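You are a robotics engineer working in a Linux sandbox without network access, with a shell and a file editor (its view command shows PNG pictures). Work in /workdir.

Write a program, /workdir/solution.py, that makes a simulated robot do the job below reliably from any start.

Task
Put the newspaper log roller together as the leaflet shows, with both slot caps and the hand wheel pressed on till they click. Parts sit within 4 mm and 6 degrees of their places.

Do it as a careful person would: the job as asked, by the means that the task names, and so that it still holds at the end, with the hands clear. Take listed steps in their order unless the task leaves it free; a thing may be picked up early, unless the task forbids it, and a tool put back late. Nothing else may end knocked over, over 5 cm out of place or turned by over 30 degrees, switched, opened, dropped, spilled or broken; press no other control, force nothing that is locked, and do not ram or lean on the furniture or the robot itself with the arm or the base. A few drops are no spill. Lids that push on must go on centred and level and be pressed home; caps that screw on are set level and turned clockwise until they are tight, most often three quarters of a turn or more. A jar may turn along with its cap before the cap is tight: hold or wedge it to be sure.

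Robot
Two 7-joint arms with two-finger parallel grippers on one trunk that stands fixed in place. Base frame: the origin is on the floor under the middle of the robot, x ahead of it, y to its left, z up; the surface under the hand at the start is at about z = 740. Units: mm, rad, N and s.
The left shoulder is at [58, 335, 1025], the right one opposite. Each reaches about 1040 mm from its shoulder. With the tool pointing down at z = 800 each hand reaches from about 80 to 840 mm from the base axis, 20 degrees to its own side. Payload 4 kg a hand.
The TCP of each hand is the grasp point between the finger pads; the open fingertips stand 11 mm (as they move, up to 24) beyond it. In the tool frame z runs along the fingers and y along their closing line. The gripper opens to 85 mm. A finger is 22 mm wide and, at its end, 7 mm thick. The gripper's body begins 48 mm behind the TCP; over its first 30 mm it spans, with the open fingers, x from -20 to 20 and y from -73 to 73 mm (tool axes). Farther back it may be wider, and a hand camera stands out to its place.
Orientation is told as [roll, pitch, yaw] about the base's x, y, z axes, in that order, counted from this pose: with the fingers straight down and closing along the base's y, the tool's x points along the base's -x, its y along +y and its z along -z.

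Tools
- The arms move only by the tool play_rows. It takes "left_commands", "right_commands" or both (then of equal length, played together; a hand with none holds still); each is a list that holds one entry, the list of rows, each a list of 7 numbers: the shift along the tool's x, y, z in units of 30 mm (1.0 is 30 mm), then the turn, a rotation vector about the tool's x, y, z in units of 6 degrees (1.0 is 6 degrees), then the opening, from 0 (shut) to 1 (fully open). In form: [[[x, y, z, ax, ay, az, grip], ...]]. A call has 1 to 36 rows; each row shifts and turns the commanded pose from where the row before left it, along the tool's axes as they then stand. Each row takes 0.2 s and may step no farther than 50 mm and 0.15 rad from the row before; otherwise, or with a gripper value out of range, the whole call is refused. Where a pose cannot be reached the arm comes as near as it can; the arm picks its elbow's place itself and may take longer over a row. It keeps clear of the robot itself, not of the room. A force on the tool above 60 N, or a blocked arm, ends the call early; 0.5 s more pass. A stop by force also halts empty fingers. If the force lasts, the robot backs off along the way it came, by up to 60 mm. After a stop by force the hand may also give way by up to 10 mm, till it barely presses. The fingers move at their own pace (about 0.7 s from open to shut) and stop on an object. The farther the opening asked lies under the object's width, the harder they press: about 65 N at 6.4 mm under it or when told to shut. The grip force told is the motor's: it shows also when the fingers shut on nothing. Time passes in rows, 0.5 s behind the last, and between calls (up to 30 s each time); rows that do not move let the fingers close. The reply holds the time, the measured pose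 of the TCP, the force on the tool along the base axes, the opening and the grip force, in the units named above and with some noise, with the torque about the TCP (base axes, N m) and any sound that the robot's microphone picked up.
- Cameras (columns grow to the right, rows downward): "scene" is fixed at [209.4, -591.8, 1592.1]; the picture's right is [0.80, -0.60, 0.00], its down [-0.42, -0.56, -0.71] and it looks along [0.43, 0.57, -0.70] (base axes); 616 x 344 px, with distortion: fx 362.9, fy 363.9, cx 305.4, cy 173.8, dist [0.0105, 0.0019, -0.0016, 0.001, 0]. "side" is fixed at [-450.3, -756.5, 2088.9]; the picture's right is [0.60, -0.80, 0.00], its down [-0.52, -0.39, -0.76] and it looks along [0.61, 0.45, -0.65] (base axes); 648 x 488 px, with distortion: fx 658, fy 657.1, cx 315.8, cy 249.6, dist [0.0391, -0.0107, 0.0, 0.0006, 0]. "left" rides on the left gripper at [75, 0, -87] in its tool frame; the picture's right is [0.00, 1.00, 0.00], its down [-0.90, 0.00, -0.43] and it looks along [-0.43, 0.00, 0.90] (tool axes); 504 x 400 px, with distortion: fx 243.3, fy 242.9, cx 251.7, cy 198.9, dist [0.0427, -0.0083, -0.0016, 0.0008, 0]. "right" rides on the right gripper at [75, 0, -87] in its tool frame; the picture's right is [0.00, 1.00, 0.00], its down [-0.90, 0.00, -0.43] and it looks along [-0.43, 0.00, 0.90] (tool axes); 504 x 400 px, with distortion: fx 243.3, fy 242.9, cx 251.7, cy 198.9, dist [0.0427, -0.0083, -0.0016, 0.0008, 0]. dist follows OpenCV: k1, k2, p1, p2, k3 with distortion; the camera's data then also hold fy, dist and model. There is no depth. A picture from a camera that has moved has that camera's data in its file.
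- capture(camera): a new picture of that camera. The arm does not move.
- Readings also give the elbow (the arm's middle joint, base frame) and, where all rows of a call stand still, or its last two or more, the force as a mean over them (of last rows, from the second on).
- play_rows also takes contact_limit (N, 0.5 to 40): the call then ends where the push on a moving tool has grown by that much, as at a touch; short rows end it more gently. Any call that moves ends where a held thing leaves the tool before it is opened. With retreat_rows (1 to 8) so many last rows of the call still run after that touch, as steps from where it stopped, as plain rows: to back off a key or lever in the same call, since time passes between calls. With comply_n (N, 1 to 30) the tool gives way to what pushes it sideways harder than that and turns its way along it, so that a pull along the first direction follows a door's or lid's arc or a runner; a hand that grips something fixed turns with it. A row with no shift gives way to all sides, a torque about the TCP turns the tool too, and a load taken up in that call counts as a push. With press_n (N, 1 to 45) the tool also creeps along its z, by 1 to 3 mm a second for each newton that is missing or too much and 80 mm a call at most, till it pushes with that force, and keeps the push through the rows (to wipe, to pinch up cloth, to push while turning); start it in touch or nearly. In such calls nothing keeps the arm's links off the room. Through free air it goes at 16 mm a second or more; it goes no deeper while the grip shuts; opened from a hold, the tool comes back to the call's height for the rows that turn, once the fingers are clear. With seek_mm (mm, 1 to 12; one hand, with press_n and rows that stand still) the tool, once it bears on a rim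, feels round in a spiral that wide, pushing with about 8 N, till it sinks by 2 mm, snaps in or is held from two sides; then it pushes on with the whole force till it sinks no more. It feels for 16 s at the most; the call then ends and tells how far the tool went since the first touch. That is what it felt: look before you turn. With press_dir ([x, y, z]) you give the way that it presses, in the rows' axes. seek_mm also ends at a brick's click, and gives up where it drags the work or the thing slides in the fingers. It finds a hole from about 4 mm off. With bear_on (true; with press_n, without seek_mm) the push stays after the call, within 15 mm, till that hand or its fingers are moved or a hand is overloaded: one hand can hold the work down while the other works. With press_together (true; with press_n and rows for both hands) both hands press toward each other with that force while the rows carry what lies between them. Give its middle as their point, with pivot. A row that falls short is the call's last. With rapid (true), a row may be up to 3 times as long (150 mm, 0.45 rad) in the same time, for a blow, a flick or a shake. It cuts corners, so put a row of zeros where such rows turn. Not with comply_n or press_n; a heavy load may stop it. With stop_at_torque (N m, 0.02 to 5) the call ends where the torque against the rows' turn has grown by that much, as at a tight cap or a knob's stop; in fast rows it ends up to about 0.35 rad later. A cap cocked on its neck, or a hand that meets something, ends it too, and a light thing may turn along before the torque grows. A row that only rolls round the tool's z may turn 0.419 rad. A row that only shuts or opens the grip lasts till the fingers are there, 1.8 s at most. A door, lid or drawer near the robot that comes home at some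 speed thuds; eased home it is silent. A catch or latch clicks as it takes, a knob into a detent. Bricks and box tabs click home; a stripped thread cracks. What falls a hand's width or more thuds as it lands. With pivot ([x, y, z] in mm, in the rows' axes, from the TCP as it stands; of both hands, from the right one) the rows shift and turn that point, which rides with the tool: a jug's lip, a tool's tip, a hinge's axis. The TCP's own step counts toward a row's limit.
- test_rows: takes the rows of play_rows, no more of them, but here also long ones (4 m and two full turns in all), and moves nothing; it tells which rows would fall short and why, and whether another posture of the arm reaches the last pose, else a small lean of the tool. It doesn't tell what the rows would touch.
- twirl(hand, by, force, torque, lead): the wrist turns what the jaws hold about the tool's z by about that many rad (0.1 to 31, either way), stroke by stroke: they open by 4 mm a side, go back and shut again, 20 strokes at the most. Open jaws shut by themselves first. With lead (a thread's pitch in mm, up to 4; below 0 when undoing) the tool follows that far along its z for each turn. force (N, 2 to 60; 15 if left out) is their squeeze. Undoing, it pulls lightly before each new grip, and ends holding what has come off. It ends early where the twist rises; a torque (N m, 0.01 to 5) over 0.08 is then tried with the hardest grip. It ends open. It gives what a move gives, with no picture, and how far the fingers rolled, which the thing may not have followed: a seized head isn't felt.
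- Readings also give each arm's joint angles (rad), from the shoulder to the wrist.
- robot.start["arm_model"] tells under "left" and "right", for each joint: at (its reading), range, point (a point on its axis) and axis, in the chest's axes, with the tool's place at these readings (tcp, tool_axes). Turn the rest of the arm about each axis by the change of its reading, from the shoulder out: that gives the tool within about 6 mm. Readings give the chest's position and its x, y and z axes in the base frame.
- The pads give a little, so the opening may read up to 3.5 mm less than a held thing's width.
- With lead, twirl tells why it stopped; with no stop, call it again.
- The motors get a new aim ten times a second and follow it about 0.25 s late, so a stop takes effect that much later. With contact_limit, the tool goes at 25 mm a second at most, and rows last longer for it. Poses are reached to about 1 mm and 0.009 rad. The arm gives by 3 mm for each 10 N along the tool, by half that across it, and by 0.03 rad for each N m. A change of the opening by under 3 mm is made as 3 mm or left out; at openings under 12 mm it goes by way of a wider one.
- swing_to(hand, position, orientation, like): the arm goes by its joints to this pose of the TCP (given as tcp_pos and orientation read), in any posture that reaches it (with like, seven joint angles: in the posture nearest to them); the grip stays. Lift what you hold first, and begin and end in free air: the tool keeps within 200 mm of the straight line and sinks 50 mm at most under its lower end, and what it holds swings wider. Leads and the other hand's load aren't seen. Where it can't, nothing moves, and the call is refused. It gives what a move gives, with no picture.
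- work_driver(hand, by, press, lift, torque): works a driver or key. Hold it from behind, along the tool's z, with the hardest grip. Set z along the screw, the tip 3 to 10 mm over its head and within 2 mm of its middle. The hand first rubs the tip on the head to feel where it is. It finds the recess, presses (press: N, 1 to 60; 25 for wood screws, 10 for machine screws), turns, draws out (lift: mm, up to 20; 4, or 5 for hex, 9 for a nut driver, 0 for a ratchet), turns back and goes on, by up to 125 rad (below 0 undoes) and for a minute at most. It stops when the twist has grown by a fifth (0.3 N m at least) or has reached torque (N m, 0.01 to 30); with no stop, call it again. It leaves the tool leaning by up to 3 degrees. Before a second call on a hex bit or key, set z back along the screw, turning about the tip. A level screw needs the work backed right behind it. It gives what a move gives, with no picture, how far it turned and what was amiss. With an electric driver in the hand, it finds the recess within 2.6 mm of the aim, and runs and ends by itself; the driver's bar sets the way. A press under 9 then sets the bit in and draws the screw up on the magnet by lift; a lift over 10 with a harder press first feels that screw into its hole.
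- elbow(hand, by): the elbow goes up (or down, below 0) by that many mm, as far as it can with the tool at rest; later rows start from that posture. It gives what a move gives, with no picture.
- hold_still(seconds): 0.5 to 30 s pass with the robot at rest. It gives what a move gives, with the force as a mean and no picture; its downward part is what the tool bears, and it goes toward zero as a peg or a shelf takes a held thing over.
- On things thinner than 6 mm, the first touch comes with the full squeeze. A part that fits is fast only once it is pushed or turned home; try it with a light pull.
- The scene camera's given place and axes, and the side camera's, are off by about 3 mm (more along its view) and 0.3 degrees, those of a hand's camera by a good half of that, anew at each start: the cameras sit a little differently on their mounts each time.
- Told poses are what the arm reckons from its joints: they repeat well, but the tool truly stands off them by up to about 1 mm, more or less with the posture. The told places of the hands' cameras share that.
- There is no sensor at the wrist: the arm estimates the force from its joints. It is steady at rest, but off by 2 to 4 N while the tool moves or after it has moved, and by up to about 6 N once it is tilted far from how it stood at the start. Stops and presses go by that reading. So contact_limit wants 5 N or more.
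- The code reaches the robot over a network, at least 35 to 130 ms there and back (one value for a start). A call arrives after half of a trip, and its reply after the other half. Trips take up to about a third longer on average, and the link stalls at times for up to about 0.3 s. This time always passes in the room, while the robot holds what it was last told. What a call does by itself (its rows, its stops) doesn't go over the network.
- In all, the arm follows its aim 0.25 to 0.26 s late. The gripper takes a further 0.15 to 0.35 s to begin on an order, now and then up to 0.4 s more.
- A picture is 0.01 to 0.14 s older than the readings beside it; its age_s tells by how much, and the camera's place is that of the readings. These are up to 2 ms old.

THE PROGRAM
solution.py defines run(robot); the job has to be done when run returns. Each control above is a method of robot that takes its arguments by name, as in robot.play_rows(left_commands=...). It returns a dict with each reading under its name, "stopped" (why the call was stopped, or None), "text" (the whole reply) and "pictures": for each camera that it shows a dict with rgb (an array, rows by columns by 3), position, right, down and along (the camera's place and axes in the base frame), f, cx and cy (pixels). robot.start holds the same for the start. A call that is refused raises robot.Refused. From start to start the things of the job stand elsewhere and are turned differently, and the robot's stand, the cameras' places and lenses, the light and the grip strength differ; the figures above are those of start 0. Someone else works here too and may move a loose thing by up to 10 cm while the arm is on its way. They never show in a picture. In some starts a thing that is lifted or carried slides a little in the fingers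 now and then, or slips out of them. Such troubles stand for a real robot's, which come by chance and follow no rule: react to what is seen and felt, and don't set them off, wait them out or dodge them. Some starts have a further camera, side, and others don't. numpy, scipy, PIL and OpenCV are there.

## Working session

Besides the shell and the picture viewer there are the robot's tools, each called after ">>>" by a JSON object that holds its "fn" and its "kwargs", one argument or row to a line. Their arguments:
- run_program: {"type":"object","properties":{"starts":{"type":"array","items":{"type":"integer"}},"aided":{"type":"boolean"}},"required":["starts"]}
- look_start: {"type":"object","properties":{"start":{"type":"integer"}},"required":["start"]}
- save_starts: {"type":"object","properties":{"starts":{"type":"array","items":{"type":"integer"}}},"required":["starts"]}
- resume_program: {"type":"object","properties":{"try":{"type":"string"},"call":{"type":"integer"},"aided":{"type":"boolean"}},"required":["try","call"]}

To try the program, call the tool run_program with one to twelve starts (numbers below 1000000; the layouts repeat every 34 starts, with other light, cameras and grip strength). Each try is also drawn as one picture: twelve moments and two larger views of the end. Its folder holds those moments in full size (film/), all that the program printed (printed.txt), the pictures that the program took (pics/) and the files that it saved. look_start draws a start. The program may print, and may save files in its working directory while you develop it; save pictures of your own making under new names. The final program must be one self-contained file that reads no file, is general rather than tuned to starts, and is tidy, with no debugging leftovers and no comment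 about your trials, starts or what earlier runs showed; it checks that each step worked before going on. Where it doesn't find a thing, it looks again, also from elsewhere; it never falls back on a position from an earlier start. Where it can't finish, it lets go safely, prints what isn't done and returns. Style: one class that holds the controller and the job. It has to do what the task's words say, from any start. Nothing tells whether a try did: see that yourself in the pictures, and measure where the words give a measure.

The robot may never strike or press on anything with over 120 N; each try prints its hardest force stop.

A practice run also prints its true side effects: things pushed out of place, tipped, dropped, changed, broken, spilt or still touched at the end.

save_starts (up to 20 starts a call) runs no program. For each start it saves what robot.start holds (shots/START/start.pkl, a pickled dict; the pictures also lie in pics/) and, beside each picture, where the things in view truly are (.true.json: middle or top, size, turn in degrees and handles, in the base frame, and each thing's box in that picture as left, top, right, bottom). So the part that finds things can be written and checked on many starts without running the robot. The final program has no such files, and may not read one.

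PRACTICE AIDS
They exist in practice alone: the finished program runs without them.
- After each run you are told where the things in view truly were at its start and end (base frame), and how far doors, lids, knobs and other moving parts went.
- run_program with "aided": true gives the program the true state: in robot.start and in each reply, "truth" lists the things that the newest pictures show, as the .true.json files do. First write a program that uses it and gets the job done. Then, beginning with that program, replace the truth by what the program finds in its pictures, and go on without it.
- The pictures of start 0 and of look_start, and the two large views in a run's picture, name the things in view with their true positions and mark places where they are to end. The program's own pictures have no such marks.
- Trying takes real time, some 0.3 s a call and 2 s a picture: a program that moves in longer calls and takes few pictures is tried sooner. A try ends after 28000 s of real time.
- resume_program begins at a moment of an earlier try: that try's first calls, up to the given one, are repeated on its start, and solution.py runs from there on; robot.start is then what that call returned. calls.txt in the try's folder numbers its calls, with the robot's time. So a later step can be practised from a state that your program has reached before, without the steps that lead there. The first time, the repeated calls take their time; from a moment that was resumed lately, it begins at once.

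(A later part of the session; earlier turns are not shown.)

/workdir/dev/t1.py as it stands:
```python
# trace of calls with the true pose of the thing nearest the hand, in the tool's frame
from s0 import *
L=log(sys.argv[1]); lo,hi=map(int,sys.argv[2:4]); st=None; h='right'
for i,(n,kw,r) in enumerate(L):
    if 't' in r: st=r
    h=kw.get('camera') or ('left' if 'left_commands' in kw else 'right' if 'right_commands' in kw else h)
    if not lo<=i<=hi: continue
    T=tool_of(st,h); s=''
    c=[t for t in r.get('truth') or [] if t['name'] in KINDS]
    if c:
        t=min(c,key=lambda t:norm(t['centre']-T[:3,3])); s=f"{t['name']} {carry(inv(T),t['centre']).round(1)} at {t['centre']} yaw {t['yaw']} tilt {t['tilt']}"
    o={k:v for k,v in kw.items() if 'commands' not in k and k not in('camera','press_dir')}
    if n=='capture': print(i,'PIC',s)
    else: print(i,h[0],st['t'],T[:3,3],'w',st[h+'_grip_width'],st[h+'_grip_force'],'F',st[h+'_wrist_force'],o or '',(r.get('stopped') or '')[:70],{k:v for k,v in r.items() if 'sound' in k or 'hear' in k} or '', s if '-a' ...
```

```bash
cd /workdir && cat src/e_job.py | sed -n 1,560p
```

```text
# The controller and the job

# Where each hand's camera looks over the table: its place, its yaw and its outward tilt in degrees.
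SURVEY = dict(right=[(600, -280, 1150, 180, 12), (770, -300, 1150, 180, 15), (690, -60, 1180, 180, 40),
                     (650, 0, 1150, 180, 12), (650, -20, 1040, 250, 12)],
              left=[(560, 430, 1150, 180, 12), (770, 430, 1150, 180, 18), (740, 170, 1150, 180, 28),
                    (570, 110, 1150, 180, 12), (650, 100, 1040, 110, 12)])
SURVEY_SHIFTS = [(0, 0, 0), (-40, 40, -40), (30, -50, 30)]
# Where a part is aimed across its way in, one attempt after the other.
ATTEMPTS = [(0, 0), (0, 0), (2.5, 0), (-2.5, 0), (0, 2.5), (0, -2.5)]


class Assembler:
    """Drives the two arms, keeps a model of the table, and works through the leaflet."""

    def __init__(self, robot):
        self.robot, self.state = robot, robot.start
        self.shoulders = {hand: np.array([58, side * 335, 1025.0]) for hand, side in zip(HANDS, (1, -1))}
        self.aims = {hand: self.tool(hand) for hand in HANDS}
        self.openings = dict.fromkeys(HANDS, OPEN)
        self.mounts = dict.fromkeys(HANDS, SAME)
        self.survey_shifts = cycle(SURVEY_SHIFTS)
        self.grasps = {step.kind.name: [grasps(step.kind, hold) for hold in step.kind.grips] for step in STEPS}
        self.machine, self.scenery, self.loose = [], [], []
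        self.fallen = {}
        self.hand = self.held = None
        self.clicked = False

    # Moving

    def tool(self, hand=None):
        hand = hand or self.hand
        T = pose(self.state[f'{hand}_tcp_pos'])
        T[:3, :3] = Rotation.from_euler('xyz', self.state[f'{hand}_orientation']).as_matrix()
        return T @ DOWN

    def reading(self, name):
        return self.state[f'{self.hand}_{name}']

    def play(self, changes, **options):
        """Plays these changes of the tool's pose as rows; returns why they were stopped, if they were."""
        rows = [[*(T[:3, 3] / 30).tolist(), *(turn_of(T) / np.radians(6)).tolist(), self.openings[self.hand] / OPEN]
                for T in changes]
        for batch in batches(rows, 36):
            self.state = self.robot.play_rows(**{f'{self.hand}_commands': [batch]}, **options)
            self.clicked |= any(word in str(self.state.get('heard')) for word in ('snap', 'click'))
            if self.state['stopped']:
                break
        return self.state['stopped']

    def move(self, *targets, step=40, **options):
        """Moves the tool through these poses; returns why it was stopped, if it was."""
        start = self.aims[self.hand]
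        poses = [start, *path(self.shoulders[self.hand], [start, *targets], step)]
        stopped = self.play([inv(a) @ b for a, b in zip(poses, poses[1:])], **options)
        self.aims[self.hand] = self.tool() if stopped else targets[-1]
        return stopped

    def go(self, *targets, **options):
        """Moves through free air, and makes sure that the hand has arrived with its load."""
        distance = apart(self.aims[self.hand], targets[-1])[0]
        stopped = self.move(*targets, **options)
        miss = apart(self.tool(), targets[-1])[0]
        if distance > 40 or miss > 1.5:
            self.aims[self.hand] = self.tool()
        self.check_load()
        if stopped or miss > 20:
            raise RuntimeError(f'the {self.hand} hand did not arrive ({stopped})')

    def jaws(self, opening):
        self.openings[self.hand] = min(opening, OPEN)
        self.play([SAME, SAME])

    def holding(self):
        return abs(self.reading('grip_width') - self.held.hold.width) < 4 and self.reading('grip_force') > 8

    def check_load(self):
        if self.held and not self.holding():
            raise RuntimeError(f'the {self.held.kind.name} has left the fingers')

    def things(self, but=None):
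        loose = [part for part in self.loose if part is not but]
        return self.machine + self.scenery + loose + rests_of(loose)

    def travel(self, target):
        """Goes to this pose, or as far above it as clears everything. A load is carried low."""
        shoulder, start, things = self.shoulders[self.hand], self.aims[self.hand], self.things()
        points = hand_points(round(self.reading('grip_width')))
        route, level = [start, *path(shoulder, [start, target], 25)], max(start[2, 3], target[2, 3])
        if self.held:
            load = carry(self.held.in_hand, self.held.shape.points[::3])
            route = route_for(shoulder, start, target, load[::4], things)
            points, level = np.vstack([points, load]), min(start[2, 3], target[2, 3])

        def at(T, height):
            return within_reach(shoulder, shifted(T, UP * (height - T[2, 3])))

        def clear_height(T, lowest):
            for height in np.arange(lowest, TABLE + 600, 10):
                if reaches(shoulder, tool := at(T, height)) and clearance(points, [tool], things) > 24:
                    return height
            return lowest

        levels = [start[2, 3], *[level] * (len(route) - 2), target[2, 3]]
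        heights = np.array([clear_height(T, lowest) for T, lowest in zip(route, levels)])
        if self.held:
            heights[-1] = levels[-1]
        rows_apart = np.abs(np.subtract.outer(*[np.arange(len(route))] * 2))
        smooth = (heights - (25 if self.held else 0) * np.maximum(rows_apart - 1, 0)).max(1)
        self.go(*(at(T, height) for T, height in zip(route, smooth)), at(target, heights[-1]))
        if not self.held and abs(self.reading('joint angles')[2]) > 0.6:
            self.state = self.robot.elbow(hand=self.hand, by=100)
            self.aims[self.hand] = self.tool()

    def unwind(self):
        """Turns both wrists away from the ends of their travel."""
        for self.hand, side in (('right', 1), ('left', -1)):
            self.play([pose(turn=UP * side * self.reading('joint angles')[6] / 16)] * 8)
            self.aims[self.hand] = self.tool()

    def park(self):
        """Moves the hand out of the way, and brings an arm that has turned a joint round into its usual posture."""
        side = 1 if self.hand == 'left' else -1
        place, yaw, usual = [400, side * 580, 1060], -side * 2.6, [-side * 0.6, 0.3, 0, 1.5, 0, 1.4, 0]
        with suppress(RuntimeError):
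            self.travel(hand_pose(*place, yaw))
        if np.abs(np.subtract(self.reading('joint angles'), usual)).max() > 1.2 and self.tool()[2, 3] > TABLE + 200:
            with suppress(self.robot.Refused):
                self.state = self.robot.swing_to(hand=self.hand, position=place, orientation=[0, 0, yaw], like=usual)
            self.aims[self.hand] = self.tool()
        if norm(self.tool()[:3, 3] - place) > 100:
            raise RuntimeError(f'the {self.hand} hand is stuck')

    def use(self, hand):
        """Makes this hand the working one, after the other has gone out of the way."""
        if self.hand not in (None, hand):
            self.park()
        self.hand = hand

    # Looking

    def look(self):
        picture = self.robot.capture(camera=self.hand)['pictures'][self.hand]
        return view_of(picture, self.hand, self.tool(), self.reading('grip_width'), self.mounts[self.hand])

    def close_up(self, spot, yaw, distance, aside):
        self.travel(within_reach(self.shoulders[self.hand], hand_pose(*spot, yaw)) @ pose((aside, 0, -distance)))
        return self.look()

    def survey(self):
        """Pictures of the whole table from both hands, each time from other places."""
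        views, shift = [], next(self.survey_shifts)
        for hand in ('right', 'left'):
            self.use(hand)
            for *place, yaw, tilt in SURVEY[hand]:
                T = turned(2, yaw) @ turned(1, tilt) @ DOWN
                T = within_reach(self.shoulders[hand], shifted(T, np.add(place, shift) - carry(T, CAMERA)))
                (self.travel if self.machine else self.go)(T)
                views.append(self.look())
        return views

    def take_stock(self):
        """Finds the base, the leaflet's stand and the parts, and calibrates the cameras."""
        self.unwind()
        for _ in SURVEY_SHIFTS:
            views = self.survey()
            if not self.machine and (base := find(BASE, views, [])):
                self.mounts = calibrate(views, base)
                self.machine = [base]
            if self.machine and (leaflet := find(LEAFLET, views, self.machine, least=FAINT)):
                self.scenery = [leaflet]
                break
        if not self.machine:
            raise RuntimeError('the base is not to be seen')
        self.account_for_parts(views)

    def account_for_parts(self, views):
        """Finds the parts in these views, and looks again as long as one is missing: it might be in the way."""
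        self.find_parts(views)
        for _ in SURVEY_SHIFTS[1:]:
            if len(self.machine) + len(self.loose) <= len(STEPS):
                self.find_parts(self.survey())

    def find_parts(self, views):
        """Makes sure of the parts that are not yet on the machine, and looks for those that are missing."""
        self.loose = list(filter(None, [seen_again(part, views, self.things(but=part)) for part in self.loose]))
        wanted = [step.kind for step in STEPS[len(self.machine) - 1:]]
        for kind in (TROUGH, CHEEK, WHEEL, ROLLER, SPINDLE, BOARD, CAP):
            for _ in range(sum(k is kind for k in wanted) - sum(part.kind is kind for part in self.loose)):
                hints = [thing_at(kind, roller.T @ pose((x, 0, -5)) @ twin, kind.lies[0]) for roller in self.loose
                         if kind is SPINDLE and roller.kind is ROLLER for x in (-56, 56) for twin in HALF_TURN]
                found = None if kind.name in self.fallen else find(kind, views, self.things(), hints)
                self.loose += filter(None, [found or self.find_fallen(kind, views)])
        print('found', [(t.kind.name[-5:], t.T[:3, 3].round().tolist(), t.way and [w is t.way for w in t.kind.lies].index(True), round(float(t.score), 2)) for t in self.loose]) #dbg

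    def find_fallen(self, kind, views):
        """Finds a part that may lie anyhow, and looks at it closely from four sides."""
        things = self.things()
        part = search(kind, views, things, [thing_at(kind, T, way) for T, way in self.fallen.get(kind.name, [])])
        if part is None:
            return None
        middle = carry(part.T, kind.shape.centre)
        self.use(min(HANDS, key=lambda hand: norm(middle - self.shoulders[hand])))
        self.loose.append(part)
        yaw = arm_state(self.shoulders[self.hand], pose(middle) @ DOWN)[1]
        close = [self.close_up(middle, yaw + twist, 60 + kind.shape.radius, max(100 - kind.shape.radius, 30))
                 for twist in (-2.3, -0.8, 0.8, 2.3)]
        self.loose.pop()
        for found in (search(kind, close, things, [thing_at(kind, part.T, part.way)]), part):
            if found and found.score > LIKELY:
                return right_way_up(at_rest(found, close, things), close, things)
        return None

    def remeasure(self, part, views):
        """Measures a loose part afresh; tells whether a plan made for it still holds.

        The height of a part that leans on something shows only together with the earlier views of it.
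        """
        seen = seen_again(part, part.views + views, self.things(but=part))
        if seen is None or evidence(seen, views[-1:], self.things(but=part) + rests_of([seen])).score < FAINT:
            raise RuntimeError(f'the {part.kind.name} is no longer where it was')
        print('   seen', round(seen.score, 2), round(evidence(seen, views[-1:], self.things(but=part) + rests_of([seen])).score, 2), np.round(mismatch(part.kind, seen.T, part.T), 1), end='') #dbg
        off, part.T = apart(seen.T, part.T), seen.T
        return np.less(off, 8).all()

    def measure_load(self):
        """Measures the held part in the fingers; returns the shift of the machine that this picture shows."""
        view, held, others = self.look(), self.held, self.scenery + self.loose
        seen = in_fingers(view, held, others)
        held.in_hand = inv(self.tool()) @ seen.T
        base = as_seen(view, self.machine, others + [seen])[0].T
        slide = held.in_hand @ inv(held.gripped[0]) #dbg
        print('\n   load', slide[:3, 3].round(1), np.degrees(turn_of(slide)).round(1), round(evidence(seen, [view], others).score, 2), 'drift', (base - self.machine[0].T)[:3, 3].round(1), end='') #dbg
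        return base @ inv(self.machine[0].T)

    def sits_right(self, goal, others, yaw):
        """Looks whether the part lies where it belongs."""
        view = self.close_up(goal.T[:3, 3], yaw, 90, 18)
        *_, seen = machine = as_seen(view, self.machine + [thing_at(goal.kind, goal.T)], others)
        wanted = seen.T
        locate([(view, seen)], freedom([seen], None, 1.5, 1.5), machine + others)
        print('   sits', np.round(mismatch(seen.kind, seen.T, wanted), 1), (seen.T - wanted)[:3, 3].round(1), round(evidence(seen, [view], machine + others).score, 2), round(evidence(seen, [view], machine + others).seen, 2)) #dbg
        return in_place(seen, wanted) and evidence(seen, [view], machine + others).score > PLAIN

    def accept(self, part, goal, yaw):
        """Counts a loose part as fitted if it has clicked or is seen to sit right; tells whether it is."""
        loose = [thing for thing in self.loose if thing is not part]
        if good := self.clicked if goal.click else self.sits_right(goal, self.scenery + loose, yaw):
            self.machine, self.loose = self.machine + [thing_at(goal.kind, goal.T)], loose
        return good

    # Picking and placing

    def plan_for(self, parts, goal, openings):
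        options = [plan for part in parts for plan in plans(self.shoulders, self.grasps[part.kind.name], part, goal)]
        return easiest(options, self.things(), openings)

    def stopovers(self, part):
        """The ways to set a part down on a free spot of the table that both it and the machine are near to."""
        spots = box(range(380, 640, 20), range(-500, 520, 20), (TABLE + 4,))
        room = np.minimum(gap(walls_of(self.things(but=part)), spots) - part.shape.radius, 90)
        spot = spots[np.argmax(room - norm(spots - part.T[:3, 3], axis=1) / 8)] - UP * 4
        ways = [way for way in part.kind.lies if not way.rest] + [ASLANT] * (part.kind is BOARD)
        for way, yaw in product(ways, range(0, 360, 30)):
            yield goal_for(part.kind, pose(spot) @ turned(2, yaw) @ way.T, depth=10, lie=way)

    def choose(self, goal):
        """The easiest plan that brings a part to this goal, or else to a stopover where it can be gripped anew."""
        parts = [part for part in self.loose if part.kind is goal.kind]
        if not parts:
            raise RuntimeError(f'the {goal.kind.name} is not to be seen')
        if goal.kind.name in self.fallen:
            parts = [part for part in parts if part.way is not goal.kind.lies[0]][:1] or parts
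        options, openings = [], {}
        if plan := self.plan_for(parts, goal, openings):
            return plan
        for stopover in self.stopovers(parts[0]):
            if first := self.plan_for(parts[:1], stopover, openings):
                second = self.plan_for([settled(goal.kind, stopover.T)], goal, openings)
                options.append((first.cost + (second.cost if second else 50 + apart(stopover.lie.T, SAME)[1]), first))
        if not options:
            raise RuntimeError(f'there is no way to take the {goal.kind.name} up')
        return min(options, key=lambda option: option[0])[1]

    def pick(self, plan):
        """Takes the part up; returns False if it turns out to lie otherwise than planned for."""
        part = plan.part
        print('\n ', round(self.state['t']), part.kind.name, plan.hand, round(plan.cost, 1), plan.hold.width, plan.opening, plan.skewed[0][:3, 3].round(0), plan.skewed[0][:3, 2].round(2), 'skew', round(apart(plan.gripped[0], plan.gripped[-1])[1]), 'STOPOVER' * bool(plan.goal.lie)) #dbg
        self.use(plan.hand)
        self.travel(shifted(part.T @ plan.take, UP * 70))
        self.jaws(plan.opening)
        views = [self.look()]
        if not self.remeasure(part, views):
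            return False
        self.go(shifted(part.T @ plan.take, UP * 25), part.T @ plan.take, step=10, contact_limit=12)
        if not self.remeasure(part, views + [self.look()]):
            self.draw_off()
            return False
        self.go(part.T @ plan.take, step=5)
        self.jaws(plan.hold.shut)
        self.loose = [thing for thing in self.loose if thing is not part]
        self.scenery += rests_of([part])
        self.held = Data(kind=part.kind, shape=part.shape, hold=plan.hold, origin=self.aims[self.hand],
                         gripped=plan.gripped, in_hand=plan.gripped[0], doubtful=not part.way,
                         spots=[(part.T, part.way), *landings(plan.goal)])
        self.check_load()
        self.go(shifted(self.aims[self.hand], UP * 25), step=9)
        return True

    def line_up(self, plan, offset):
        """Brings the held part before its goal, so far to the side; returns the tool's pose with the part at home."""
        goal, drift = plan.goal, SAME
        before = -goal.way * (goal.depth + 7)
        waiting = before - goal.stand_off * goal.T[:3, 0]
        aside = offset[0] * goal.T[:3, 0] + offset[1] * np.cross(goal.T[:3, 0], goal.way)

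        def home():
            tool = drift @ shifted(goal.T, aside) @ plan.twin @ inv(self.held.in_hand)
            if not reaches(plan.shoulder, shifted(tool, before / 2)):
                raise RuntimeError(f'the {goal.kind.name} has turned too far in the fingers')
            return tool

        self.travel(shifted(home(), waiting + UP * 25))
        drift = self.measure_load()
        for _ in range(3):
            self.go(shifted(home(), waiting), step=10)
            drift = self.measure_load()
            if np.less(apart(self.tool(), shifted(home(), waiting)), (1.5, 1)).all():
                break
        self.go(shifted(home(), before), step=10)
        return home()

    def beyond(self, home, way):
        return (self.tool() - home)[:3, 3] @ way

    def insert(self, goal, home):
        """Puts the held part in by feel: till it touches, under a light push, then searching. Tells whether it is in.

        A cheek would turn between the pads in a search.
        """
        way = goal.way

        def inside():
            self.check_load()
            return goal.lie or -self.beyond(home, way) - goal.let_go < min((goal.depth - goal.let_go) / 2, 7)

        self.move(shifted(home, way * (-goal.let_go or 10)), step=3, contact_limit=8)
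        print('\n   inserted', bool(self.state['stopped']), (self.tool() - home)[:3, 3].round(1), self.reading('wrist_force'), self.state.get('heard')) #dbg
        for rows, search in [(6, {})] + [(2, dict(seek_mm=4))] * (goal.kind is not CHEEK):
            if not inside():
                stopped = self.play([SAME] * rows, press_n=10, press_dir=(home[:3, :3].T @ way).tolist(), **search)
                self.aims[self.hand] = shifted(self.tool(), way * (0 if stopped else 5))
                print('   sought' if search else '   pushed', (self.tool() - home)[:3, 3].round(1), self.reading('wrist_force'), self.state.get('heard'), (self.state['stopped'] or '')[30:70]) #dbg
        return inside()

    def press(self, home, way, slack):
        """Pushes on step by step till it clicks, or till the force or the way beyond home has grown too great."""
        for _ in range(14):
            spent = self.beyond(home, way) > slack or way @ self.reading('wrist_force') < -48
            if self.clicked or spent or self.move(shifted(self.aims[self.hand], way * 4), step=2):
                break
            print('   pressed', round(self.beyond(home, way), 1), self.reading('wrist_force'), self.state.get('heard'), (self.state['stopped'] or '')[:50]) #dbg

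    def draw_back(self, home, way):
        """Draws the gripped part back to its home: the cheeks have play in their sockets, and lean when pushed."""
        middle = max(self.beyond(home, way) - 4.5, 0)
        for _ in range(5):
            print('   beyond', round(self.beyond(home, way), 1), self.reading('wrist_force')) #dbg
            if (rest := self.beyond(home, way) - middle) < 0.7:
                break
            self.move(shifted(self.aims[self.hand], -way * np.clip(rest, 1.5, 3)), step=1.5)

    def true_up(self, goal, way, off):
        """Grips the part at this goal anew, which has been pushed about so far along the way, and draws it back."""
        self.use(goal.plan.hand)
        self.travel(shifted(goal.home, UP * 70))
        self.jaws(goal.plan.hold.width + 16)
        self.go(shifted(goal.home, way * off + UP * 25), shifted(goal.home, way * off), step=10, contact_limit=12)
        self.jaws(goal.plan.hold.shut)
        self.draw_back(goal.home, way)
        self.release()

    def push_home(self, goal):
        """Presses a part that slides in the grip home with the shut fingertips, on the middle of its back."""
        shoulder, middle, way = self.shoulders[self.hand], goal.T[:3, 3], goal.way
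        back = middle + way * ((carry(goal.T, np.vstack(goal.kind.shape.body)) - middle) @ way).min()
        tool = hand_pose(*back + UP * 25, stance(shoulder, goal.home)[3], *0.3 * np.cross(way, UP)[:2])
        tool = within_reach(shoulder, tool)
        tips = carry(tool, box((-9, 9), (-7, 7), (tip_reach(0),)))
        tool = shifted(tool, back - tips[tips @ way > (tips @ way).max() - 1.5].mean(0))
        self.jaws(0)
        self.travel(shifted(tool, UP * 60 - way * 15))
        self.go(shifted(tool, -way * 15), step=10, contact_limit=12)
        self.move(shifted(tool, way * 10), step=3, contact_limit=8)
        self.press(tool, way, 12)
        self.move(shifted(tool, -way * 15), step=5)
        self.draw_off()
        if goal.kind is WHEEL and self.clicked:
            self.true_up(goal, way, 3.5)

    def place(self, plan):
        """Puts the held part in its place, lets go of it, and makes sure that it has clicked or sits right."""
        goal, way, self.clicked = plan.goal, plan.goal.way, False
        for offset in ATTEMPTS:
            home = self.line_up(plan, offset)
            if self.insert(goal, home):
                break
            self.go(shifted(self.tool(), -way * (goal.depth + 12)), step=5)
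            self.held.doubtful = True
        else:
            raise RuntimeError(f'the {goal.kind.name} does not go in')
        if goal.click:
            self.press(home, way, goal.click)
        if goal.click or goal.let_go:
            self.move(shifted(home, way * min(self.beyond(home, way), -goal.let_go or np.inf)), step=3)
        if goal.kind is WHEEL and self.clicked:
            self.draw_back(home, way)
        print('   eased', (self.tool() - home)[:3, 3].round(1), self.reading('wrist_force')) #dbg
        goal.plan, goal.home = plan, home
        self.loose.append(part := settled(goal.kind, goal.T) if goal.lie else thing_at(goal.kind, goal.T))
        self.release(plan.hold.width)
        if goal.click and not self.clicked:
            self.push_home(goal)
        if not (goal.lie or self.accept(part, goal, stance(plan.shoulder, home)[3])):
            self.loose.pop()
            self.fallen[goal.kind.name] = landings(goal)
            raise RuntimeError(f'the {goal.kind.name} does not sit right')

    def draw_off(self):
        """Lifts the hand clear of what lies between its fingers, and opens them wide."""
        for rise, step in ((25, 9), (45, 40)):
            if self.aims[self.hand][2, 3] < TABLE + 250:
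                self.go(within_reach(self.shoulders[self.hand], shifted(self.aims[self.hand], UP * rise)), step=step)
        self.jaws(OPEN)

    def release(self, width=0):
        self.jaws(max(self.reading('grip_width'), width) + 5)
        self.held = None
        self.draw_off()

    def set_down(self):
        """Puts the held part back where it lay, or on a free spot of the table if it would not go back there easily."""
        held, shoulder, spots = self.held, self.shoulders[self.hand], [self.held.spots[0][0]]
        if held.kind is CHEEK or not held.spots[0][1]:
            spots = [goal.T for goal in self.stopovers(thing_at(held.kind, self.tool() @ held.in_hand))]
        tools = np.array([T @ np.array(held.kind.twins) @ inv(held.in_hand) for T in spots])
        efforts = effort(shoulder, held.hold.width, tools, UP * 25)
        best = np.unravel_index(efforts.argmin(), efforts.shape)
        tool = tools[best] if np.isfinite(efforts[best]) else held.origin
        held.spots.append((spots[best[0]], None))
        self.travel(shifted(tool, UP * 35))
        self.move(shifted(tool, UP * 15), shifted(tool, UP * -5), step=4, contact_limit=8)

    def let_go(self):
        """Frees the hand, and notes where its part may be found."""
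        if self.held:
            self.fallen[self.held.kind.name] = self.held.spots
            if self.holding():
                self.set_down()
        self.release()

    def recover(self, goal):
        """Lets go and looks where everything is now. A part may have dropped right into its place."""
        self.let_go()
        self.park()
        self.account_for_parts(self.survey())
        for part in self.loose:
            if part.kind is goal.kind and in_place(part, goal.T, 20):
                self.accept(part, goal, np.pi / 2 if self.hand == 'left' else -np.pi / 2)

    def fit_part(self, goal):
        """Brings a part to its place, and starts afresh from a new look whenever something goes wrong."""
        done, lost, self.clicked = len(self.machine), False, False
        for attempt in range(24):
            try:
                if lost:
                    self.recover(goal)
                    lost = False
                elif self.pick(plan := self.choose(goal)):
                    self.place(plan)
                else:
                    lost = attempt % 4 == 3
            except (RuntimeError, self.robot.Refused) as trouble:
                print(f'{trouble}; looking again')
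                print(' TROUBLE', self.state['t'], self.state['stopped'], self.state.get('heard'), self.reading('grip_width'), len(self.robot.log)) #dbg
                lost = True
            if len(self.machine) > done:
                return
        raise RuntimeError(f'the {goal.kind.name} could not be fitted')

    def stand_down(self):
        """Leaves both hands empty and clear of everything."""
        try:
            self.let_go()
            self.park()
        except (RuntimeError, self.robot.Refused):
            self.jaws(OPEN)
            self.move(shifted(self.tool(), UP * 100), contact_limit=20)

    def run(self):
        try:
            self.take_stock()
            base = self.machine[0].T
            goals = [Data(**{**vars(step), 'T': base @ step.T, 'way': base[:3, :3] @ step.way}) for step in STEPS]
            for goal in goals:
                self.fit_part(goal)
            *_, far_cap, _, wheel = goals
            self.true_up(far_cap, wheel.way, 0)
            print('The log roller is put together.')
        except Exception as trouble:
            import traceback; print(' ' + traceback.format_exc()) #dbg
            left = [f'fitting the {step.kind.name}' for step in STEPS[max(len(self.machine) - 1, 0):]]
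            print(f'Stopped: {trouble}. Not done: {", ".join(left or ["setting the cheeks upright"])}.')
        self.let_go() #dbg
        for x, y, yaw, tilt in ((-60, 0, 180, 20), (-20, -100, 180, 15), (-20, 100, 180, 15), (0, -150, 270, 5)): #dbg
            T = turned(2, yaw) @ turned(1, tilt) @ DOWN #dbg
            self.travel(within_reach(self.shoulders[self.hand], shifted(T, self.machine[0].T[:3, 3] + (x, y, 310) - carry(T, CAMERA)))) #dbg
            self.look() #dbg
        self.stand_down()


def run(robot):
    Assembler(robot).run()
```

```bash
cd /workdir && cat src/d_reach.py; python3 dev/t1.py runs/033_start130 272 290 | cut -c1-260
```

```text
# Reaching and holding

DOWN = np.diag([-1.0, 1.0, -1.0, 1.0])
UPPER_ARM, FOREARM, WRIST = 420.7, 314.4, 309.5
OPEN = 85
SKEWS = np.array(sorted(range(-24, 25, 4), key=abs))
SKEW_TURNS = [np.array([turned(axis, skew) for skew in SKEWS]) for axis in (0, 1)]


def hand_pose(x, y, z, yaw, lean_x=0, lean_y=0):
    """The tool's pose: fingers down, turned by yaw, then leaned about the base's x and y."""
    return pose((x, y, z), (lean_x, lean_y, 0)) @ pose(turn=(0, 0, yaw)) @ DOWN


def arm_state(shoulder, tools):
    """For tool poses: the way from shoulder to wrist, the yaw that suits the wrist best, and the twist from it."""
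    arm = tools[..., :3, 3] - WRIST * tools[..., :3, 2] - shoulder
    easy = np.arctan2(arm[..., 1], arm[..., 0]) + np.pi
    yaw = np.arctan2(-tools[..., 1, 0] - tools[..., 0, 1], tools[..., 1, 1] - tools[..., 0, 0])
    return arm, easy, (yaw - easy + np.pi) % (2 * np.pi) - np.pi


def stance(shoulder, T):
    """The arguments of hand_pose() for this pose, with the yaw that the wrist can reach."""
    _, easy, twist = arm_state(shoulder, T)
    lean = np.cross(T[:3, 2], UP)
    lean *= np.arctan2(norm(lean), -T[2, 2]) / (norm(lean) + 1e-12)
    return np.r_[T[:3, 3], easy + twist, lean[:2]]


def corner(a, b, opposite):
    """The angle between two sides of a triangle."""
    return np.arccos(np.clip((a * a + b * b - opposite * opposite) / (2 * a * b), -1, 1))


def strain(shoulder, tools, most_twist=2.6):
    """How awkward these tool poses are for the arm; infinite where it cannot take them in its usual posture."""
    arm, _, twist = arm_state(shoulder, tools)
    stretch, level = norm(arm, axis=-1), norm(arm[..., :2], axis=-1)
    rise = np.arctan2(arm[..., 2], level)
    upper, fore = rise + corner(UPPER_ARM, stretch, FOREARM), rise - corner(FOREARM, stretch, UPPER_ARM)
    outward = (arm[..., :2] * tools[..., :2, 2]).sum(-1) / level
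    onward = np.cos(fore) * outward + np.sin(fore) * tools[..., 2, 2]
    inward = np.sin(fore) * outward - np.cos(fore) * tools[..., 2, 2]
    lean = np.arccos(np.clip(-tools[..., 2, 2], -1, 1))
    possible = ((stretch > 290) & (stretch < 726) & (upper < 1.42) & (inward > 0.15) & (onward > -0.39)
                & (lean < 1.15) & (np.abs(twist) < most_twist))
    return np.where(possible, (lean / 0.45) ** 2 + (twist / 2.2) ** 4 + np.maximum(stretch - 690, 0) / 50, np.inf)


def reaches(shoulder, T):
    return np.isfinite(strain(shoulder, T, np.pi))


def within_reach(shoulder, T):
    """This pose, leaned outward or inward as far as the arm needs it; unchanged if no lean helps."""
    axis = np.cross(T[:3, 3] - shoulder, UP)
    leans = np.outer(sorted(0.04 * np.arange(-15, 28), key=abs), axis / norm(axis))
    leaned = np.tile(T, (len(leans), 1, 1))
    leaned[:, :3, :3] = Rotation.from_rotvec(leans).as_matrix() @ T[:3, :3]
    return leaned[reaches(shoulder, leaned).argmax()]


def path(shoulder, poses, step, turn=0.14):
    """The poses, at most so far apart, on the way from the first of these through all others."""
    stances = [stance(shoulder, T) for T in poses]
    for a, b in zip(stances, stances[1:]):
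        count = int(max(norm((b - a)[:3]) / step, (abs(b[3] - a[3]) + norm((b - a)[4:])) / turn)) + 1
        yield from (hand_pose(*(a + (b - a) * k / count)) for k in range(1, count + 1))


def clearance(points, tools, things):
    """How near these points of the hand come to the things and the table, in any of these tool poses."""
    least = np.inf
    for tool in tools:
        placed = carry(tool, points)
        least = min(least, placed[:, 2].min() - TABLE)
        for thing in things:
            local = carry(inv(thing.T), placed)
            near = norm(local - thing.shape.centre, axis=1) < thing.shape.radius + 30
            if near.any():
                least = min(least, gap(thing.shape.walls, local[near]).min())
    return least


def route_for(shoulder, start, target, load, things):
    """That way to the target, straight or from one of its sides, on which the load passes the fewest tall things."""
    hazards = [(walls_of([thing]), corners[:, 2].min(), corners[:, 2].max() - TABLE)
               for thing in things for corners in [carry(thing.T, np.vstack(thing.shape.solids))]]

    def risk(route):
        shadows = np.vstack([carry(T, load) for T in route]) * (1, 1, 0)
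        rooms = [(top, gap(walls, shadows + UP * (foot + 4)).reshape(len(route), -1).min(1))
                 for walls, foot, top in hazards]
        near = [(2 + top / 15) * np.clip(1 - room / 50, 0, 1) for top, room in rooms]
        off_limits = [not reaches(shoulder, within_reach(shoulder, T)) for T in route[::3]]
        return len(route) + np.max(near, axis=0).sum() + 30 * sum(off_limits)

    sides = [shifted(target, carry(turned(2, yaw), (distance, 0, 0)))
             for yaw, distance in product(range(0, 360, 45), (110, 190))]
    detours = [[], *([side] for side in sides), *([shifted(start, (side - start)[:3, 3]), side] for side in sides)]
    return min(([start, *path(shoulder, [start, *detour, target], 25)] for detour in detours), key=risk)


def grasps(kind, hold):
    """The tool's poses in a part's axes for this way to hold it, square and askew, each with a cost.

    A grasp is watched if the hand's camera sees the part's end.
    """
    across, outline = np.eye(3)[hold.axis], np.vstack(kind.shape.body[:1] if kind is SPINDLE else kind.shape.body)
    poses, costs, watched = [], [], []
    for point, (rank, bite), side, angle in product(hold.points, enumerate(hold.bites), (1, -1), range(0, 360, 6)):
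        z = turned(hold.axis, angle)[:3, :3] @ np.roll(across, 1)
        T = pose(z * (bite - tip_reach(hold.width)))
        T[:3, :3] = np.column_stack([np.cross(side * across, z), side * across, z])
        poses.append(shifted(SKEW_TURNS[hold.axis != 1] @ T, point))
        costs.append(rank + abs(point[1]) / 30 + (hold is not kind.grips[0]))
        corners = carry(inv(poses[-1][0]), outline) - CAMERA
        watched.append((corners[:, 0] < 0.16 * corners[:, 2]).all())
    return Data(hold=hold, T=np.array(poses), cost=np.array(costs), watched=np.array(watched))


def effort(shoulder, width, tools, shift):
    """The strain of gripping in these poses and of moving on by the shift; infinite where the table is in the way."""
    result = np.maximum(strain(shoulder, tools), strain(shoulder, shifted(tools, shift)))
    points = hand_points(width)
    possible = tools[np.isfinite(result)]
    lowest = (possible[:, 2, :3] @ points[ConvexHull(points).vertices].T).min(1) + possible[:, 2, 3]
    result[np.isfinite(result)] += np.where(lowest > TABLE + 1.5, 0, np.inf)
    return result


def plans(shoulders, ways, part, goal):
    """The grasps with which an arm reaches both the part and its goal, each with its easiest poses at both ends.

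    A part that is not in a holder may be taken with the pads a little askew; it mostly rights itself between them.
    """
    twins = np.array(part.kind.twins)
    count = 1 if part.way and part.way.rest else len(SKEWS)
    skew_costs = (SKEWS[:count] / 5) ** 2
    for way, hand in product(ways, HANDS):
        for batch in batches(np.flatnonzero(way.watched | bool(goal.lie)), 100):
            shoulder, width = shoulders[hand], way.hold.width
            ends = effort(shoulder, width, goal.T @ twins @ way.T[batch, :1], -goal.way * (goal.depth + 7))
            batch, ends = (values[np.isfinite(ends.min(1))] for values in (batch, ends))
            starts = effort(shoulder, width, part.T @ twins[:, None] @ way.T[batch, None, :count], UP * 25) + skew_costs
            for k, start, end in zip(batch, starts, ends):
                if np.isfinite(least := way.cost[k] + start.min() + end.min() + apart(part.T, goal.T)[0] / 100):
                    yield Data(hand=hand, shoulder=shoulder, part=part, goal=goal, hold=way.hold, skewed=way.T[k],
                               cost=least, starts=start - start.min(), ends=end - end.min())


def completed(plan, things, openings):
    """Gives the plan its easiest poses in which the hand touches nothing else; None if there are none.

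    For each pose that was tried on the part, openings keeps how wide the fingers can be there.
    """
    width, goal, twins = plan.hold.width, plan.goal, plan.part.kind.twins
    others = [thing for thing in things if thing is not plan.part]
    rise = [UP * height for height in (0, 12, 30, 60)]

    def free(opening, tool, shifts, obstacles, margin):
        return all(clearance(hand_points(opening), [shifted(tool, shift)], obstacles) > margin for shift in shifts)

    def widest(tool):
        if tool.tobytes() not in openings:
            sizes = np.minimum(width + np.array([26, 18, 12]), OPEN).tolist() * free(width, tool, rise[:1], others, 1.5)
            openings[tool.tobytes()] = next((size for size in sizes if free(size, tool, rise, things, 2)), None)
        return openings[tool.tobytes()]

    def arrives(twin, grasp):
        tool = shifted(goal.T @ twin @ grasp, UP * goal.let_go)
        shifts = rise + [-goal.way * (goal.depth + 7)]
        return reaches(plan.shoulder, tool) and free(width + 5, tool, shifts, others, 1.5)

    def cheapest(costs, count):
        order = np.column_stack(np.unravel_index(np.argsort(costs, axis=None)[:count], costs.shape))
        return [(costs[tuple(index)], *index) for index in order if costs[tuple(index)] < np.inf]

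    for first, turn, skew in cheapest(plan.starts, 30):
        plan.take = twins[turn] @ plan.skewed[skew]
        if opening := widest(plan.part.T @ plan.take):
            options = plan.skewed[sorted({0, skew})]
            for second, turn in cheapest(plan.ends, 4):
                if all(arrives(twins[turn], grasp) for grasp in options):
                    plan.twin, plan.opening, plan.gripped = twins[turn], opening, list(inv(options))
                    plan.cost += first + second
                    return plan
            break
    return None


def easiest(options, things, openings):
    """The completed plan of the least cost among these, or None."""
    best = None
    for plan in sorted(options, key=lambda option: option.cost)[:2000]:
        if best and plan.cost >= best.cost:
            break
        if completed(plan, things, openings) and (best is None or plan.cost < best.cost):
            best = plan
    return best
272 l 529.5 [743.3 169.9 836.9] w 73.2 0.0 F [-0.8, -1.3, 1.1]    
273 PIC slot cap [-36.1  -0.7  80.7] at [748.0, 162.0, 749.0] yaw -65.0 tilt 90
274 l 533.0 [743.8 171.  765.6] w 73.2 0.1 F [-0.2, -0.5, 1.7] {'contact_limit': 12}   
275 PIC slot cap [ 0.3 -0.2 19.3] at [748.0, 162.0, 749.0] yaw -65.0 tilt 90
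276 l 533.9 [744.1 170.  766.9] w 73.2 0.0 F [-0.7, -0.2, 0.2]    
277 l 536.0 [744.2 170.1 767. ] w 46.3 34.5 F [-0.7, -0.2, 0.2]    
278 l 537.2 [743.7 169.9 791.3] w 46.3 34.5 F [-0.2, 0.1, -1.3]    
279 l 545.1 [823.9 163.4 831.4] w 46.3 34.8 F [0.0, 0.0, 0.6]    
280 l 548.3 [663.3  41.4 886.3] w 46.3 34.3 F [0.7, 6.2, 3.8]    
281 l 552.0 [813.5 232.8 828.9] w 46.3 34.9 F [-0.4, -0.4, 1.3]    
282 l 553.0 [811.3 233.1 829. ] w 46.3 34.1 F [-0.1, 0.1, 0.9]    
283 l 558.7 [744.2 169.8 801.9] w 46.3 34.3 F [0.3, 0.3, 0.2]    
284 l 561.9 [744.6 170.9 767. ] w 46.3 34.1 F [-2.2, -0.9, 1.4] {'contact_limit': 8} stopped in row 12 (left hand): the force on the tool changed by as muc  
285 l 563.4 [744.2 170.8 766.9] w 51.6 0.1 F [-2.3, -1.2, 0.3]    
286 l 564.6 [743.8 171.1 791.7] w 51.6 0.1 F [-0.7, -0.8, -0.6]    
287 l 565.6 [743.6 171.5 836.8] w 51.6 0.1 F [-0.5, -1.4, -0.3]    
288 l 567.1 [743.6 171.4 836.7] w 85.2 0.0 F [-0.3, -1.1, 0.3]    
289 l 574.0 [ 401.   581.7 1057.6] w 85.2 0.1 F [-1.6, -1.3, 0.7]    
290 l 575.1 [ 400.2  579.3 1060.5] w 85.2 0.1 F [-1.6, 1.0, -0.6]    
```

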